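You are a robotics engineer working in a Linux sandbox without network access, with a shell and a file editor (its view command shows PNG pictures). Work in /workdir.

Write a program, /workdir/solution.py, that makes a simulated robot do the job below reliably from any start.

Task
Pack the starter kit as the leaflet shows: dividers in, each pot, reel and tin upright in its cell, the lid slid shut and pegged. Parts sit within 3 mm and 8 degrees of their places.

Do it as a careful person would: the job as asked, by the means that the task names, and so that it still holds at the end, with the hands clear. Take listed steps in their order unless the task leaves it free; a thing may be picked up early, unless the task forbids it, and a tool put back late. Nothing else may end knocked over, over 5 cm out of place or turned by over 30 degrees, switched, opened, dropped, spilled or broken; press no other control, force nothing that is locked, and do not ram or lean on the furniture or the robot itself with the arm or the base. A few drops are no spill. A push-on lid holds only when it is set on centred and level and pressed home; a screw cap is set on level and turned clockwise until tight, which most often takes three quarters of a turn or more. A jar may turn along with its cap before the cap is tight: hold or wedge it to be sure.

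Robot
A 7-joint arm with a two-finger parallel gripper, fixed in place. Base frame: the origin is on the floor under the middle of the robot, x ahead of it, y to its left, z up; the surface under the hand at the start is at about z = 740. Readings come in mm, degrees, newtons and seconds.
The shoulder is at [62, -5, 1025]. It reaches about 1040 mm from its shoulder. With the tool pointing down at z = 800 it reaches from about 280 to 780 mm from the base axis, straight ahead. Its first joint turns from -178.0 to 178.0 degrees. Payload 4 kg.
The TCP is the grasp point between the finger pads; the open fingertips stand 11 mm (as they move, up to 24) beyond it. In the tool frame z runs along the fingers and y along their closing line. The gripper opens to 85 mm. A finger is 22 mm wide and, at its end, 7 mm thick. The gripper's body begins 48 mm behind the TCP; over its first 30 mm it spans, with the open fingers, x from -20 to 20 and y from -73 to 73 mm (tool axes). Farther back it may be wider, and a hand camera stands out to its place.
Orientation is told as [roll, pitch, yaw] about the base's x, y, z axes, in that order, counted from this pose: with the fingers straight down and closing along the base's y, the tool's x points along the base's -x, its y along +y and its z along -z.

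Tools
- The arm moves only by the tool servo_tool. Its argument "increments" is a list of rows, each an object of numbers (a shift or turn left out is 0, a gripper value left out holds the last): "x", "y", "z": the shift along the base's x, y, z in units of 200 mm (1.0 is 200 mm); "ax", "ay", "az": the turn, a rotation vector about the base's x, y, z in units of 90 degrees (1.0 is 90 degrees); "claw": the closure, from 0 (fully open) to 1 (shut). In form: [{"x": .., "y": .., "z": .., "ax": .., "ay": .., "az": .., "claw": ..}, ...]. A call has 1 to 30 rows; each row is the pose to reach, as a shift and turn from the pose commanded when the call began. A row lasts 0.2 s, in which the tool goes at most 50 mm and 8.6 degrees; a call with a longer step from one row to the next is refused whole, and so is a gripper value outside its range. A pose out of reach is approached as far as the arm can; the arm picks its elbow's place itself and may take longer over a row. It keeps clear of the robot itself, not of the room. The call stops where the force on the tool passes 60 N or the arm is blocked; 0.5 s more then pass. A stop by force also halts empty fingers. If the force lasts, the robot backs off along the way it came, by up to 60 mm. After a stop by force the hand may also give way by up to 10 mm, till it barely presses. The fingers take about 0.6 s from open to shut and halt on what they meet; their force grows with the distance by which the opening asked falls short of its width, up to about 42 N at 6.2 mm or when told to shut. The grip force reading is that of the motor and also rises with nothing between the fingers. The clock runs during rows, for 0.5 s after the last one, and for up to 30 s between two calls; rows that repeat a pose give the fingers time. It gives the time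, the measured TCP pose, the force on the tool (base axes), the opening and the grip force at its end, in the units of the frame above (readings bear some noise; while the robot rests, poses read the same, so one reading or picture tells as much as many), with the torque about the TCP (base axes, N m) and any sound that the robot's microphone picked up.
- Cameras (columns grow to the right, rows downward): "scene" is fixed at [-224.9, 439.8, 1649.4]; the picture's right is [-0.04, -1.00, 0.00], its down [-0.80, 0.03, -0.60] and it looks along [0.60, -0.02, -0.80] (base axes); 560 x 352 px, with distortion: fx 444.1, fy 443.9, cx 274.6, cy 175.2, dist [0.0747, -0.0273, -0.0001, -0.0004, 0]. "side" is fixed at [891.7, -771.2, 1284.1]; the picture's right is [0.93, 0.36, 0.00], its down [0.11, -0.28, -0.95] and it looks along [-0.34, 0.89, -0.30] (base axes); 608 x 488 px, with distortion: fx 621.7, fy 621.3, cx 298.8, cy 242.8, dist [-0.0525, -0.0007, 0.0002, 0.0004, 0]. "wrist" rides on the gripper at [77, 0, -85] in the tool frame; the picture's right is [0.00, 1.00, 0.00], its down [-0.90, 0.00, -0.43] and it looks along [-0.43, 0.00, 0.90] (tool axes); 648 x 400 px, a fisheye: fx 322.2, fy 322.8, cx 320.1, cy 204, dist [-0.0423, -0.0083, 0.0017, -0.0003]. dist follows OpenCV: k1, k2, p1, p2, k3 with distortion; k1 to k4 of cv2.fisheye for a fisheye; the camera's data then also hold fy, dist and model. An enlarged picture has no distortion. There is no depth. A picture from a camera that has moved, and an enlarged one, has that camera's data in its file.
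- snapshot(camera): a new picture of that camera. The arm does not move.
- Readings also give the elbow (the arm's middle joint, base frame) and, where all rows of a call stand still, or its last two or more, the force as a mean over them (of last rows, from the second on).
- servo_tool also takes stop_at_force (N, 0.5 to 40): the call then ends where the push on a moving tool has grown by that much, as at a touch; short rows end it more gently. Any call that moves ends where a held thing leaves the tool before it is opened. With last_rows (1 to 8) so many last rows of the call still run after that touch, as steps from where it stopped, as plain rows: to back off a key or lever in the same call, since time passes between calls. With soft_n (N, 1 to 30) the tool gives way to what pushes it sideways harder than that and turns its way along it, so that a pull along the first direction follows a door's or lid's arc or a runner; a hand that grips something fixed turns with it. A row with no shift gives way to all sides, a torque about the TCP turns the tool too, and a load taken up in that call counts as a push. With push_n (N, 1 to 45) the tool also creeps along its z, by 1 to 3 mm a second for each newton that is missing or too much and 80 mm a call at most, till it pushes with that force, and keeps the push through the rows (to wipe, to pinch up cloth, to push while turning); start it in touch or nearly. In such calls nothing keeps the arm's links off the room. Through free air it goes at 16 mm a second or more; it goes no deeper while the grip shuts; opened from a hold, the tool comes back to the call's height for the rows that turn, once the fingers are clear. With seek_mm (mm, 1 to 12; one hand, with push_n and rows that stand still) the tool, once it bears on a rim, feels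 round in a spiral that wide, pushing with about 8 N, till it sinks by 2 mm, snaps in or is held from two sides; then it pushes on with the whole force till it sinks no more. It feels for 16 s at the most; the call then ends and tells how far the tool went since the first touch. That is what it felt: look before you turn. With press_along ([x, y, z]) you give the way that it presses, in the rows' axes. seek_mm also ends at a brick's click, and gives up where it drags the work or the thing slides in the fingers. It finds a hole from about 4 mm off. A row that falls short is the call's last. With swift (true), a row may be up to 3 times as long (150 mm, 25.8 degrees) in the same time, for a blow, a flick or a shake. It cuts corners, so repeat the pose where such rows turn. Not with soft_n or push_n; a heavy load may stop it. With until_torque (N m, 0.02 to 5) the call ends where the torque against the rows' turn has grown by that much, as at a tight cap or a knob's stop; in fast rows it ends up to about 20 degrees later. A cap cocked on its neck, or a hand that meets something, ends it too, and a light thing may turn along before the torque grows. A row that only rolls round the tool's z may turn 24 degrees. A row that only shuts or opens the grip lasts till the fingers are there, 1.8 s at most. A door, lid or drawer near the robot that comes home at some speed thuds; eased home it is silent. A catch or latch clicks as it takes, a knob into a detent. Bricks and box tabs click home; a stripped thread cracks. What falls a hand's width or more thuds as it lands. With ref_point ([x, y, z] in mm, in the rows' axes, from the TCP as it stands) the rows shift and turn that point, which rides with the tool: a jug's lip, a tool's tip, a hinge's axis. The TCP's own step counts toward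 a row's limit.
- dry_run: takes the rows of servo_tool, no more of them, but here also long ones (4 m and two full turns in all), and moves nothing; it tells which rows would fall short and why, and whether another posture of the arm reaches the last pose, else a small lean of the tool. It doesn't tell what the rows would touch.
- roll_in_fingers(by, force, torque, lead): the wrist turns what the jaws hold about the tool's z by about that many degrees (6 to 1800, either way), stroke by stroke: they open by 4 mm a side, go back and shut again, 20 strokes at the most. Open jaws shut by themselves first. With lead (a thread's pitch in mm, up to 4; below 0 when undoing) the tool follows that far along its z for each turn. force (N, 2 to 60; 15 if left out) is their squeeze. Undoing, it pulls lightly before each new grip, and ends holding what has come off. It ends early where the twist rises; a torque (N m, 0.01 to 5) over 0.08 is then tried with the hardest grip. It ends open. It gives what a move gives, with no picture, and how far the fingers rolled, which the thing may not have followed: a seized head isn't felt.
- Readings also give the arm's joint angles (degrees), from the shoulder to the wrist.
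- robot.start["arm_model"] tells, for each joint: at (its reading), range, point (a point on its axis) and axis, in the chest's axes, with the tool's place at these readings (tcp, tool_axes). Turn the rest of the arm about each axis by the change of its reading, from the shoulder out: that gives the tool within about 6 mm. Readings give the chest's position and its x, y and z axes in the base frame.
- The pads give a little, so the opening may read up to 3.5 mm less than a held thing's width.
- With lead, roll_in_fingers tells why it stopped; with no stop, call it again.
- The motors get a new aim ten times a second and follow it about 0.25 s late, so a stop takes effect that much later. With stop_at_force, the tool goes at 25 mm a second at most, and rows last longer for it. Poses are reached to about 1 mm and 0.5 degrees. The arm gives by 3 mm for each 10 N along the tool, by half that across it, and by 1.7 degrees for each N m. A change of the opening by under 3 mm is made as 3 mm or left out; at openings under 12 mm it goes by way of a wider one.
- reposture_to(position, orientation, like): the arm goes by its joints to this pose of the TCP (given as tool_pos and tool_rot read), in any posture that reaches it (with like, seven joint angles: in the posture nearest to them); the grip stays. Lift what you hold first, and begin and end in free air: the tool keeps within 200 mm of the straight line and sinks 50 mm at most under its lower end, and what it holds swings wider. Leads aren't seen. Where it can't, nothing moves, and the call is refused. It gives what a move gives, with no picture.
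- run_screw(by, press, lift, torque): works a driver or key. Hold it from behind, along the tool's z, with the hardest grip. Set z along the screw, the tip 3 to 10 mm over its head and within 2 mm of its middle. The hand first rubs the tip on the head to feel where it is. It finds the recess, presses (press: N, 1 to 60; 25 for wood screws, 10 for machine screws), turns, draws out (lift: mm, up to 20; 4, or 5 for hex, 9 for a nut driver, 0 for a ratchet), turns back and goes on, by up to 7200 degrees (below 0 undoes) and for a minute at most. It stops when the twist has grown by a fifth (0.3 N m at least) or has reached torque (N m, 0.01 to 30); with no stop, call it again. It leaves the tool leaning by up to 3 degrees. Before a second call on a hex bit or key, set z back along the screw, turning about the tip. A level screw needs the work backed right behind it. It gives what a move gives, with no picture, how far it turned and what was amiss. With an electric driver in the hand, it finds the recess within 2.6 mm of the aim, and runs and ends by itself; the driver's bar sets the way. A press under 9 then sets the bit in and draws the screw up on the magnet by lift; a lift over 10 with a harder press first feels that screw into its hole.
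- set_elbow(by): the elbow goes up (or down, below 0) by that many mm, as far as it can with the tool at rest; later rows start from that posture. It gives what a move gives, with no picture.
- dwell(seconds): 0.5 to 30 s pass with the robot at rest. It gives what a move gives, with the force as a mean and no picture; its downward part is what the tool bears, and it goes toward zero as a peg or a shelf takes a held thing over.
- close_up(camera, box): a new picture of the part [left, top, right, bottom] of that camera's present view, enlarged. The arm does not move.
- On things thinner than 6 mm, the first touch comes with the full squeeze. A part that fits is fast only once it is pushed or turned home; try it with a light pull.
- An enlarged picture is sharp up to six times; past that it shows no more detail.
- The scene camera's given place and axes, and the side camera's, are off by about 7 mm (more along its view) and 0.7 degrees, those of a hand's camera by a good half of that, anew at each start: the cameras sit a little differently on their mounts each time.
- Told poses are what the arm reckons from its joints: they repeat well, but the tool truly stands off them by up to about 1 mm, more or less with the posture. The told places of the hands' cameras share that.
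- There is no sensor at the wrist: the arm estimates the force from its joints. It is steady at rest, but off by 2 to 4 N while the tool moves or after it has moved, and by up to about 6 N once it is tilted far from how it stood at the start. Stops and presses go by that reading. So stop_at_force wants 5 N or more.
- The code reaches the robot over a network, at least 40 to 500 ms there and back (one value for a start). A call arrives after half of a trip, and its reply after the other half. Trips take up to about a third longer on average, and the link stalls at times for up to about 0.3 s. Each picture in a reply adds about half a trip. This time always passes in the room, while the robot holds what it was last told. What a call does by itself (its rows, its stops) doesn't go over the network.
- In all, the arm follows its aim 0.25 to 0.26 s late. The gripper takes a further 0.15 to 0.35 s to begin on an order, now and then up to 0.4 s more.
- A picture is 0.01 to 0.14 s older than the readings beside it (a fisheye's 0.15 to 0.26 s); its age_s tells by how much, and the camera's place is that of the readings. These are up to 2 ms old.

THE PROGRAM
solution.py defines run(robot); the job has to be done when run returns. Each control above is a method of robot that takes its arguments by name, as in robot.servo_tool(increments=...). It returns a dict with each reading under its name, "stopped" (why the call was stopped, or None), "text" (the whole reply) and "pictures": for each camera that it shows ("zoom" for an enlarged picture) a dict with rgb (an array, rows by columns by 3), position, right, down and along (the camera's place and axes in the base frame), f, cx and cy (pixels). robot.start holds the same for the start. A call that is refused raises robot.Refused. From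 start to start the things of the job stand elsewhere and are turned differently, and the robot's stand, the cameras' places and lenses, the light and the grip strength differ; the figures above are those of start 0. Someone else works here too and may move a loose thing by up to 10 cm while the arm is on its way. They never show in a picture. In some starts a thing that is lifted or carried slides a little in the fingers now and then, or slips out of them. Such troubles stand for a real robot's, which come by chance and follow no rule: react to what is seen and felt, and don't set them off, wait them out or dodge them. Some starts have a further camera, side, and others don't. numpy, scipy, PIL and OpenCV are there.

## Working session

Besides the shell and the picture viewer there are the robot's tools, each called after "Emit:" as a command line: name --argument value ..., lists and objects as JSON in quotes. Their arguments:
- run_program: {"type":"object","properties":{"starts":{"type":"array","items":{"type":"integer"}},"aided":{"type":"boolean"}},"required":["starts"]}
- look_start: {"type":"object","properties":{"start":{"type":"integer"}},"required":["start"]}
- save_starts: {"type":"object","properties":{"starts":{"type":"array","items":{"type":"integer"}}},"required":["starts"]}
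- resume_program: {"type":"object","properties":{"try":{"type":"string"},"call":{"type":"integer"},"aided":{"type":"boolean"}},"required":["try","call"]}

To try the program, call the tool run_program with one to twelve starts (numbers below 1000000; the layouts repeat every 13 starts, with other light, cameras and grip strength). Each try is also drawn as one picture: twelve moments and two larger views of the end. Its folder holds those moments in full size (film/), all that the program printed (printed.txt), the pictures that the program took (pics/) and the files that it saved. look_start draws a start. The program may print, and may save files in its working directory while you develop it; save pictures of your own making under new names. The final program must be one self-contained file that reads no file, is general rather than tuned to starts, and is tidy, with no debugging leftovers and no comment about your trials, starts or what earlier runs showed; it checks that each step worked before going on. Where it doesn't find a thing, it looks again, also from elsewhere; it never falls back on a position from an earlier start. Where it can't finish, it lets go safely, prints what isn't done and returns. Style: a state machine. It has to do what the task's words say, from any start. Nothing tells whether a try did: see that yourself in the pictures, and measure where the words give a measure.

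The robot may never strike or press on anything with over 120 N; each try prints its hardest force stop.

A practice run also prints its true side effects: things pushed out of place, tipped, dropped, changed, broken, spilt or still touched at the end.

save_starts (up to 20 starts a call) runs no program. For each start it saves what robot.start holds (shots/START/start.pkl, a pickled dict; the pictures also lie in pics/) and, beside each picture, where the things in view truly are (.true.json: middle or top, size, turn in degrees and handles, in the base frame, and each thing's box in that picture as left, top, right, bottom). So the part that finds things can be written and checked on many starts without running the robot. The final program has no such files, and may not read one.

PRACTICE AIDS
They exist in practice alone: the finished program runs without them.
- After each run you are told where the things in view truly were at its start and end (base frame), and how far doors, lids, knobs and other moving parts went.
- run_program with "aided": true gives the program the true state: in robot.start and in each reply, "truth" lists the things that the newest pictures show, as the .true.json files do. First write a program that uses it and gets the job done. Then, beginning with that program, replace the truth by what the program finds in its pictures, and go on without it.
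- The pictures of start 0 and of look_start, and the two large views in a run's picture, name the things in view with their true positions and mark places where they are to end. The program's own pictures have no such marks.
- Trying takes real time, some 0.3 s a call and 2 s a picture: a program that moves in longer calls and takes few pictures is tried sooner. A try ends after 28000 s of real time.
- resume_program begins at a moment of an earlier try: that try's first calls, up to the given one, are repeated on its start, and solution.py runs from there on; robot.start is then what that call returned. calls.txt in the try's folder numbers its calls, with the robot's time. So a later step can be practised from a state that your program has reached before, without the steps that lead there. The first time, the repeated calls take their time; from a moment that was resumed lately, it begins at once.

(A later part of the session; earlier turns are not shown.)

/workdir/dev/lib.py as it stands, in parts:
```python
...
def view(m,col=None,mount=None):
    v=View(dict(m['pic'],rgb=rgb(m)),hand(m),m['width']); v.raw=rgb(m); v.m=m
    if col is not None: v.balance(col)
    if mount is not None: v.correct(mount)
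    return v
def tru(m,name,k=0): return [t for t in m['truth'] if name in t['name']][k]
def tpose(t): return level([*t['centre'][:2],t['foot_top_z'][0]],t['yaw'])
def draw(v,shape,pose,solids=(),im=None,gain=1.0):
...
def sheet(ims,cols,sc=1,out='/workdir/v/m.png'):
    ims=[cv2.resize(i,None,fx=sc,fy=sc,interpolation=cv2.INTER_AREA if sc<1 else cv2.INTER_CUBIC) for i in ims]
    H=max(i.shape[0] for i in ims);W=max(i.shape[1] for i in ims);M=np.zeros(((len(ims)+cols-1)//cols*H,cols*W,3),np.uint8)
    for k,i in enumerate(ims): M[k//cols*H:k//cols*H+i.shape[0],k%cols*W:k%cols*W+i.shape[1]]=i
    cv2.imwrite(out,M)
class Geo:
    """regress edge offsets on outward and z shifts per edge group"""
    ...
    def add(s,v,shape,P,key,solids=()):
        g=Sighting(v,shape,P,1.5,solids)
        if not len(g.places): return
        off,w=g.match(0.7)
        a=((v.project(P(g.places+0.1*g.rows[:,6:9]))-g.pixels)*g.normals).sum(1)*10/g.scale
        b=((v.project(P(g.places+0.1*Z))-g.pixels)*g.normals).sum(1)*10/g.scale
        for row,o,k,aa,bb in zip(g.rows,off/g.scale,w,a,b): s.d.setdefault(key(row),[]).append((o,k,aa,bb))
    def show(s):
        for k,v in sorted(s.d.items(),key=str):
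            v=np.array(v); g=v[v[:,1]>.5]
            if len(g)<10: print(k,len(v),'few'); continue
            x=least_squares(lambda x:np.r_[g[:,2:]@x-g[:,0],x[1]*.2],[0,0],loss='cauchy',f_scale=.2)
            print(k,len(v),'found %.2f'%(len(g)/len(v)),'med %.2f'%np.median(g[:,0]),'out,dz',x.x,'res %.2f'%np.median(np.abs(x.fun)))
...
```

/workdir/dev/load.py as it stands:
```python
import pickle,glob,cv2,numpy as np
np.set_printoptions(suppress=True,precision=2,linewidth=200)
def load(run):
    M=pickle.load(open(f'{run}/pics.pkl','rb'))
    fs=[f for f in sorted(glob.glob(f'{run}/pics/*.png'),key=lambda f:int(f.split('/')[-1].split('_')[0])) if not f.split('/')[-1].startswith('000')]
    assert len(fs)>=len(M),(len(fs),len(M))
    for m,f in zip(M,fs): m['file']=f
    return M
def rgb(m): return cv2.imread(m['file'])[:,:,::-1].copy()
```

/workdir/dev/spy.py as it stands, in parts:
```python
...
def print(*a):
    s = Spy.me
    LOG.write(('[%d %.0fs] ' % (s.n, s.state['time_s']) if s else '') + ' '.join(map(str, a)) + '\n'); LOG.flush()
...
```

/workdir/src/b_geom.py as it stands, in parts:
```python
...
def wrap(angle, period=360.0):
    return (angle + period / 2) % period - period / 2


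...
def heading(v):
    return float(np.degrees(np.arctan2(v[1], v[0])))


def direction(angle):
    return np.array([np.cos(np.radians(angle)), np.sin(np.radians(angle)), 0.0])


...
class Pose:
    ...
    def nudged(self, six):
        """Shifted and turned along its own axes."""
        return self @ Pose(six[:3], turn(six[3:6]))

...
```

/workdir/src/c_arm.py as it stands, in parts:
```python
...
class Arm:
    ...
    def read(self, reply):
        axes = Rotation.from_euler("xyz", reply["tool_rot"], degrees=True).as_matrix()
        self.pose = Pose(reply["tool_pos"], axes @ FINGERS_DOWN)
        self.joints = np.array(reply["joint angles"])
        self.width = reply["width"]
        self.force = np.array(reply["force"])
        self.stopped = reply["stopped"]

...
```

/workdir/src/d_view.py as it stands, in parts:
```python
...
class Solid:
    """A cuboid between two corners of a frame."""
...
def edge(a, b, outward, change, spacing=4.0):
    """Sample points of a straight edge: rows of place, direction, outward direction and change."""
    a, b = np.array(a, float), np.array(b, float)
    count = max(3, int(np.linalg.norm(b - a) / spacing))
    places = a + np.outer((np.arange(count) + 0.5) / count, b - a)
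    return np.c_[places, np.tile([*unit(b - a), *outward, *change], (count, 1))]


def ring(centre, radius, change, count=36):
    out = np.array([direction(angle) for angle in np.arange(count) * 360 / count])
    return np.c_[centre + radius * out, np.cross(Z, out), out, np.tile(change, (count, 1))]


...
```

View /workdir/v/m.png

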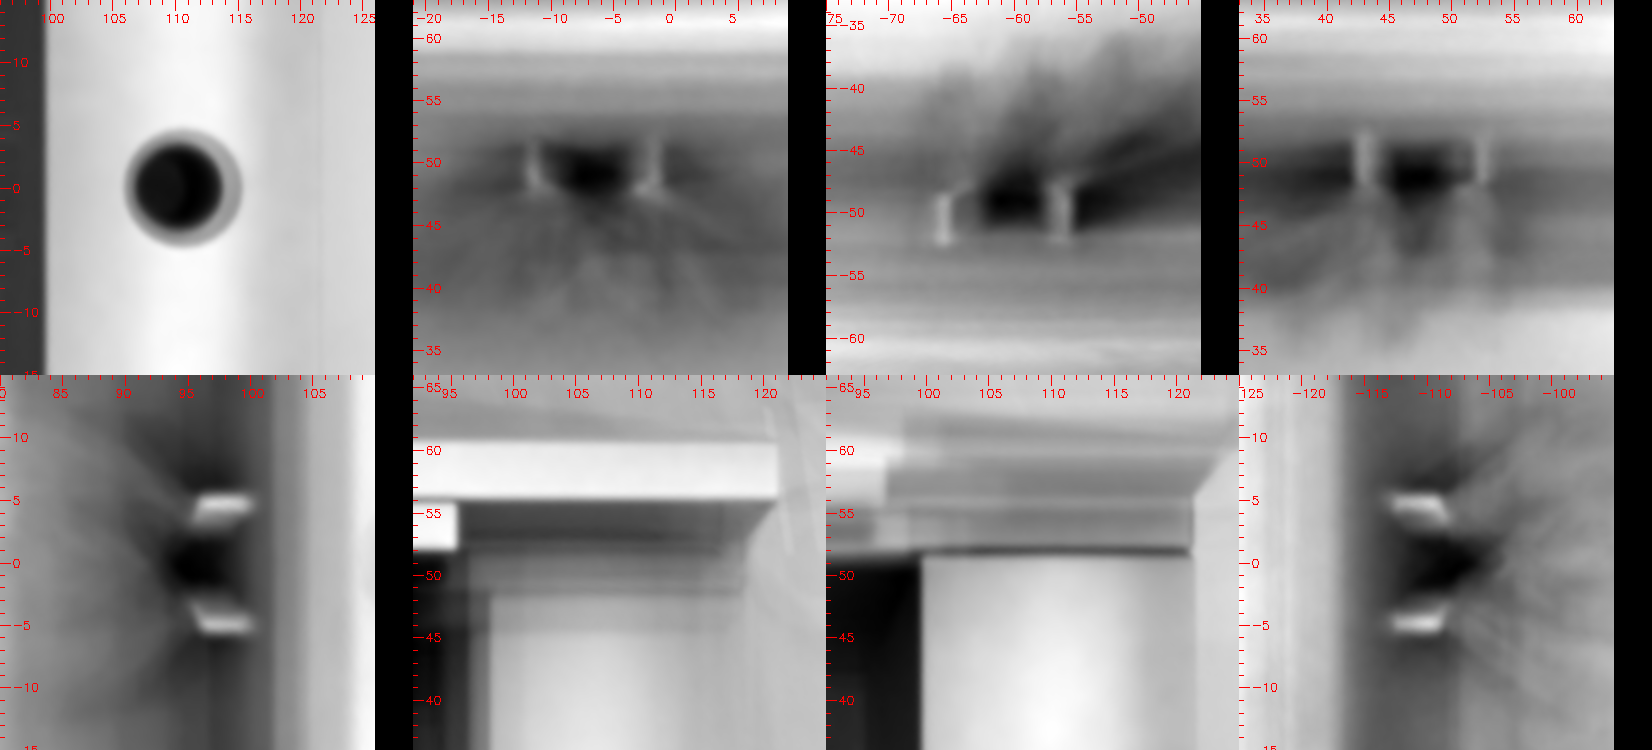

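```bash
cd /workdir && cat > src/e_shapes.py <<'E'


# ---------------------------------------------------------------- the parts

def outline(solid, eye, change, crease=None, spacing=4.0):
    """The edges round a cuboid as seen from the eye; with crease also those within its outline."""
    rows, corners = [], np.array([solid.low, solid.high])
    for (a, b, c), high_b, high_c in itertools.product(((0, 1, 2), (1, 0, 2), (2, 0, 1)), (0, 1), (0, 1)):
        ends = corners.copy()
        ends[:, b], ends[:, c] = corners[high_b, b], corners[high_c, c]
        faces = [np.eye(3)[b] * (2 * high_b - 1), np.eye(3)[c] * (2 * high_c - 1)]
        shown = [face for face in faces if face @ (eye - ends[0]) > 0]
        hidden = [face for face in faces if face @ (eye - ends[0]) <= 0]
        gap = min(spacing, (ends[1, a] - ends[0, a]) / 5)
        if len(shown) == 1:
            rows.append(edge(*ends, hidden[0], change, gap))
        elif len(shown) == 2 and crease is not None and shown[1][2] > 0:
            rows.append(edge(*ends, shown[0], crease, gap))
    return rows


def round_outline(radius, low, high, eye, change):
    """The outline of a cylinder about z as seen from the eye."""
    rows = []
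    for z, outer in ((low, eye[2] < low), (high, eye[2] > high)):
        rim = ring(z * Z, radius, change, 48)
        facing = (rim[:, 6:9] * (eye - rim[:, :3])).sum(1) > 0
        rows.append(rim[facing != outer])
    if np.hypot(*eye[:2]) > 1.3 * radius:
        spread = np.degrees(np.arccos(radius / np.hypot(*eye[:2])))
        for out in (direction(heading(eye) + spread), direction(heading(eye) - spread)):
            rows.append(edge(radius * out + low * Z, radius * out + high * Z, out, change, 2.0))
    return rows


class Box:
    """Origin on the table under its middle; x points to the open end with the peg hole."""
    RIM, LEDGE, FLOOR = 63.0, 52.0, 8.0
    HOLE = np.array([110.5, 0.0, LEDGE])
    solids = [Solid((-121.5, 52, 0), (95.5, 61, RIM)), Solid((-121.5, -61, 0), (95.5, -52, RIM)),
              Solid((90, 56, 0), (121.5, 61, RIM)), Solid((90, -61, 0), (121.5, -56, RIM)),
              Solid((-121.5, -61, 0), (-116.5, 61, RIM)), Solid((-121.5, -61, 0), (-112.5, 61, LEDGE)),
              Solid((99.5, -61, 0), (121.5, 61, LEDGE))]

    @classmethod
    def edges(cls, eye):
        rows = [edge((-121.5, -58, cls.RIM), (-121.5, 58, cls.RIM), -X, GREENER if eye[0] > -121 else DARKER),
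                edge((-116.5, -50, cls.RIM), (-116.5, 50, cls.RIM), X, DARKER, 8),
                edge((-112.5, -50, cls.LEDGE), (-112.5, 50, cls.LEDGE), X, DARKER),
                edge((99.5, -50, cls.LEDGE), (99.5, 50, cls.LEDGE), -X, DARKER),
                edge((121.5, -53, cls.LEDGE), (121.5, 53, cls.LEDGE), X, GREENER if eye[0] < 121 else DARKER)]
        for side in (1, -1):
            rows.append(edge((-113, side * 52, cls.RIM), (92, side * 52, cls.RIM), -side * Y, DARKER, 6))
            if side * eye[1] < 60:
                rows.append(edge((-118, side * 61, cls.RIM), (118, side * 61, cls.RIM), side * Y, GREENER))
        return np.vstack(rows)


class Divider:
    """Origin in the middle of its lower edge; x runs along it."""
    HEIGHT = 28.0

    def __init__(self, length, change=GREENER):
        self.length, self.change = length, change
        self.solids = [Solid((-length / 2, -2, 0), (length / 2, 2, self.HEIGHT))]

    def edges(self, eye):
        return np.vstack(outline(self.solids[0], eye, self.change, self.change))


class Pot:
    """A pot, reel or tin. Origin in the middle of its foot."""
    RADIUS = 19.0
    solids = []

    def __init__(self, height):
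        self.height = height

    def edges(self, eye):
        return np.vstack(round_outline(self.RADIUS, 0, self.height, eye, ANY))


class Lid:
    """Origin in the middle of its underside; x points to the end with the ring."""
    KNOB = Solid((-25, -7, 4), (25, 7, 24))
    solids = [KNOB]

    @classmethod
    def edges(cls, eye):
        rows = outline(cls.KNOB, eye, GREENER) + [ring((108, 0, 4), 7, BLUER, 16)]
        for inset, change in ((0, LIGHTER), (3, DARKER)):
            nose, tail, side = -113 + inset, 119 - inset, 54.5 - inset
            rows += [edge((nose, -50, 4), (nose, 50, 4), -X, change), edge((tail, -50, 4), (tail, 50, 4), X, change),
                     edge((-108, side, 4), (114, side, 4), Y, change), edge((-108, -side, 4), (114, -side, 4), -Y, change)]
        return np.vstack(rows)


class Peg:
    """Origin in the middle of its head's flat top; z runs along the shaft."""
    solids = []

    @classmethod
    def edges(cls, eye):
        return np.vstack(round_outline(8, 0, 14, eye, BLUER))
E
cat > dev/t3.py <<'E'
exec(open('/workdir/dev/lib.py').read())
cal=pickle.load(open('v/cal009.pkl','rb'))
G={k:Geo() for k in('lid','short divider','long divider','tin','white','green','peg')}; ims={k:[] for k in G}
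for r,(col,mount,p,yaw) in cal.items():
    out=r[-7:]
    for m in load(r):
        k=m['tag']
        if k not in G: continue
        v=view(m,col,mount); T=tpose(tru(m,'locking' if k=='peg' else k))
        sh={'lid':Lid,'short divider':Divider(103),'long divider':Divider(211),'tin':Pot(38),'white':Pot(40),'green':Pot(40),'peg':Peg}[k]
        P,s=fit(sh,T.nudged([2,-2,0,0,0,1]),[v],FLAT if k in('lid','short divider','long divider') else UPRIGHT,reach=5)
        out+=' | %s %.1f,%.1f,%.1f s%.2f'%(k[:5],*(P.p-T.p)[:2],wrap(P.yaw-T.yaw),s)
        G[k].add(v,sh,P,linekey if k in('lid','short divider','long divider') else lambda row:'side' if abs(row[5])>.5 else 'z%.0f'%row[2]); ims[k].append(draw(v,sh,P))
    print(out)
for k,g in G.items(): print(k); g.show()
sheet([ims[k][i] for k in G for i in (1,5)][:12]+ims['peg'][:3],5,0.6)
E
python dev/t3.py | grep -v few | cut -c1-220
```

```text
start26 | short -0.0,-1.2,0.4 s0.77 | long  0.0,-0.1,0.4 s0.92 | lid 0.4,2.0,-0.4 s0.47 | peg -1.0,-1.0,1.0 s0.81 | white 0.0,0.4,1.0 s0.82
start27 | short 0.4,0.9,-0.3 s0.82 | long  0.2,0.6,-0.4 s0.93 | lid 0.1,0.0,0.1 s0.75 | peg -1.1,1.0,1.0 s0.80 | tin 0.0,-0.7,1.0 s0.57 | green 0.7,-0.3,1.0 s0.68
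start28 | short 0.5,-0.7,-0.6 s0.97 | long  0.9,-0.9,-0.5 s0.94 | lid 1.9,-1.6,-0.7 s0.80 | peg -0.2,-1.2,1.0 s0.80 | tin 0.5,0.2,1.0 s0.49 | white 0.5,0.5,1.0 s0.81
start29 | short -0.7,-0.9,-0.3 s0.88 | long  -0.0,0.1,-0.8 s0.93 | lid 1.3,-2.4,-0.7 s0.59 | peg -1.2,-0.1,1.0 s0.75 | tin 0.3,-1.1,1.0 s0.49 | white 0.4,-0.3,1.0 s0.84 | green 0.7,-0.1,1.0 s0.64
start30 | short -0.7,0.4,0.6 s0.91 | long  0.8,0.4,0.7 s0.88 | lid -1.9,-1.3,0.7 s0.74 | peg -0.2,-1.0,1.0 s0.90 | tin 1.4,-0.5,1.0 s0.50 | green 1.5,0.1,1.0 s0.74
start31 | short -0.1,0.2,0.3 s0.84 | long  -0.9,-0.6,0.4 s0.95 | lid -1.0,1.7,0.0 s0.79 | peg -0.9,0.1,1.0 s0.78 | white 0.6,-0.1,1.0 s0.75 | green 0.9,-0.3,1.0 s0.74
start32 | short -1.1,0.9,-0.1 s0.89 | long  -1.8,1.1,0.1 s0.92 | lid -1.6,2.8,-0.5 s0.63 | peg -1.6,0.2,1.0 s0.72 | tin -2.3,0.6,1.0 s0.43 | white -0.8,-0.0,1.0 s0.84 | green -0.5,-0.5,1.0 s0.58
start33 | short -1.0,-1.3,0.2 s0.85 | long  -0.4,-0.6,-0.6 s0.79 | lid 0.3,-1.7,0.1 s0.82 | peg -0.9,-0.7,1.0 s0.77 | tin 1.6,-1.2,1.0 s0.55 | white 0.9,-0.5,1.0 s0.86 | green 1.0,-0.8,1.0 s0.73
start34 | short -0.9,-0.0,0.4 s0.90 | long  -0.0,0.1,0.0 s0.91 | lid -0.6,1.0,-0.2 s0.89 | peg -0.3,-0.3,1.0 s0.94 | tin -0.7,0.2,1.0 s0.42 | white 1.2,0.2,1.0 s0.84
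start35 | short -0.8,0.5,-0.6 s0.92 | long  -1.1,0.7,-0.9 s0.81 | lid -1.0,0.7,-0.6 s0.81 | peg -0.7,0.4,1.0 s0.81 | green 1.3,-0.5,1.0 s0.70
start36 | short 0.3,-0.0,0.2 s0.86 | long  0.8,-0.6,0.4 s0.88 | lid -4.0,2.3,0.1 s0.51 | peg 0.2,0.0,1.0 s0.82 | tin 0.9,-1.5,1.0 s0.52 | white 1.3,0.3,1.0 s0.86 | green 1.1,-1.1,1.0 s0.56
start38 | short -0.3,0.3,-0.4 s0.95 | long  -0.8,0.9,-0.1 s0.94 | lid 0.6,-0.4,-0.5 s0.85 | peg -1.0,-1.3,1.0 s0.73 | tin 0.2,-1.3,1.0 s0.58 | green 0.0,-1.0,1.0 s0.72
lid
ring z 4.0 c-0.7 144 found 0.72 med 0.15 out,dz [0.24 3.03] res 0.60
ring z 4.0 c-1.0 159 found 0.82 med -1.41 out,dz [-27.15   0.  ] res 0.33
x -110.0 z 4.0 c-0.3 300 found 0.92 med 0.03 out,dz [ 0.3  -0.39] res 0.21
x -113.0 z 4.0 c0.3 300 found 0.93 med -0.05 out,dz [ 0.07 -0.34] res 0.10
x -25.0 z 10.0 c-1.0 12 found 1.00 med -2.29 out,dz [-3.06  0.  ] res 0.92
x -25.0 z 14.0 c-1.0 12 found 0.92 med -2.15 out,dz [-3.07  0.  ] res 0.85
x -25.0 z 18.0 c-1.0 12 found 0.92 med -2.21 out,dz [-4.51  0.  ] res 0.65
x -25.0 z 22.0 c-1.0 12 found 0.83 med -2.23 out,dz [-2.84  0.  ] res 1.07
x -25.0 z 24.0 c-1.0 60 found 0.97 med -1.17 out,dz [-0.78 -2.12] res 0.39
x -25.0 z 6.0 c-1.0 12 found 0.92 med -2.29 out,dz [-5.07  0.  ] res 0.42
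x 116.0 z 4.0 c-0.3 285 found 1.00 med -0.02 out,dz [0.13 0.06] res 0.53
x 119.0 z 4.0 c0.3 282 found 1.00 med -0.05 out,dz [-0.17  0.23] res 0.15
x 25.0 z 24.0 c-1.0 45 found 0.98 med -1.30 out,dz [-1.25 -0.53] res 0.44
y -51.5 z 4.0 c-0.3 659 found 1.00 med 0.21 out,dz [ 0.7  -1.86] res 0.25
y -54.5 z 4.0 c0.3 659 found 1.00 med -0.04 out,dz [-0.03 -0.16] res 0.10
y -7.0 z 24.0 c-1.0 96 found 0.99 med -1.21 out,dz [-0.92 -1.98] res 0.30
y -7.0 z 4.0 c-0.7 12 found 0.83 med 0.46 out,dz [0.33 2.99] res 0.22
y 51.5 z 4.0 c-0.3 653 found 1.00 med 0.13 out,dz [ 0.12 -0.05] res 0.16
y 54.5 z 4.0 c0.3 652 found 1.00 med -0.31 out,dz [-0.32 -0.11] res 0.24
y 7.0 z 24.0 c-1.0 48 found 1.00 med -1.40 out,dz [-2.19  5.44] res 0.35
short divider
ring z 0.0 c-1.0 285 found 0.98 med -0.05 out,dz [-0.88  0.  ] res 0.11
x -51.5 z 28.0 c-1.0 60 found 0.97 med -0.38 out,dz [ 7.51 -9.58] res 0.17
x 51.5 z 28.0 c-1.0 60 found 1.00 med 0.00 out,dz [0.15 0.78] res 0.13
y -2.0 z 28.0 c-1.0 300 found 1.00 med 0.02 out,dz [ 0.06 -1.87] res 0.12
y 2.0 z 28.0 c-1.0 300 found 1.00 med 0.01 out,dz [ 0.03 -0.76] res 0.12
long divider
ring z 0.0 c-1.0 327 found 1.00 med -0.20 out,dz [-23.07   0.  ] res 0.16
x 105.5 z 28.0 c-1.0 60 found 0.98 med 0.01 out,dz [-0.  0.] res 0.03
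y -2.0 z 28.0 c-1.0 490 found 1.00 med -0.02 out,dz [ 0.02 -2.77] res 0.16
y 2.0 z 28.0 c-1.0 515 found 1.00 med -0.05 out,dz [ 0.  -4.4] res 0.17
tin
side 342 found 0.82 med -0.17 out,dz [-0.11  0.  ] res 0.28
z0 182 found 0.75 med -0.06 out,dz [-0.43 -1.54] res 0.08
z38 250 found 0.94 med -0.95 out,dz [ 0.05 -3.15] res 0.20
white
side 320 found 1.00 med -0.33 out,dz [-0.35  0.  ] res 0.27
z0 161 found 1.00 med 0.05 out,dz [ 0.02 -0.16] res 0.05
z40 223 found 1.00 med 0.03 out,dz [ 0.06 -0.05] res 0.02
green
side 360 found 1.00 med -0.14 out,dz [-0.12  0.  ] res 0.18
z0 181 found 0.99 med -0.02 out,dz [-0.29 -1.15] res 0.05
z40 251 found 1.00 med -1.03 out,dz [ 0.   -2.47] res 0.05
peg
side 168 found 0.99 med 0.14 out,dz [0.13 0.  ] res 0.09
z0 232 found 1.00 med -0.58 out,dz [ 0.08 13.33] res 0.16
z14 344 found 1.00 med 0.03 out,dz [ 0.16 -0.98] res 0.03
```

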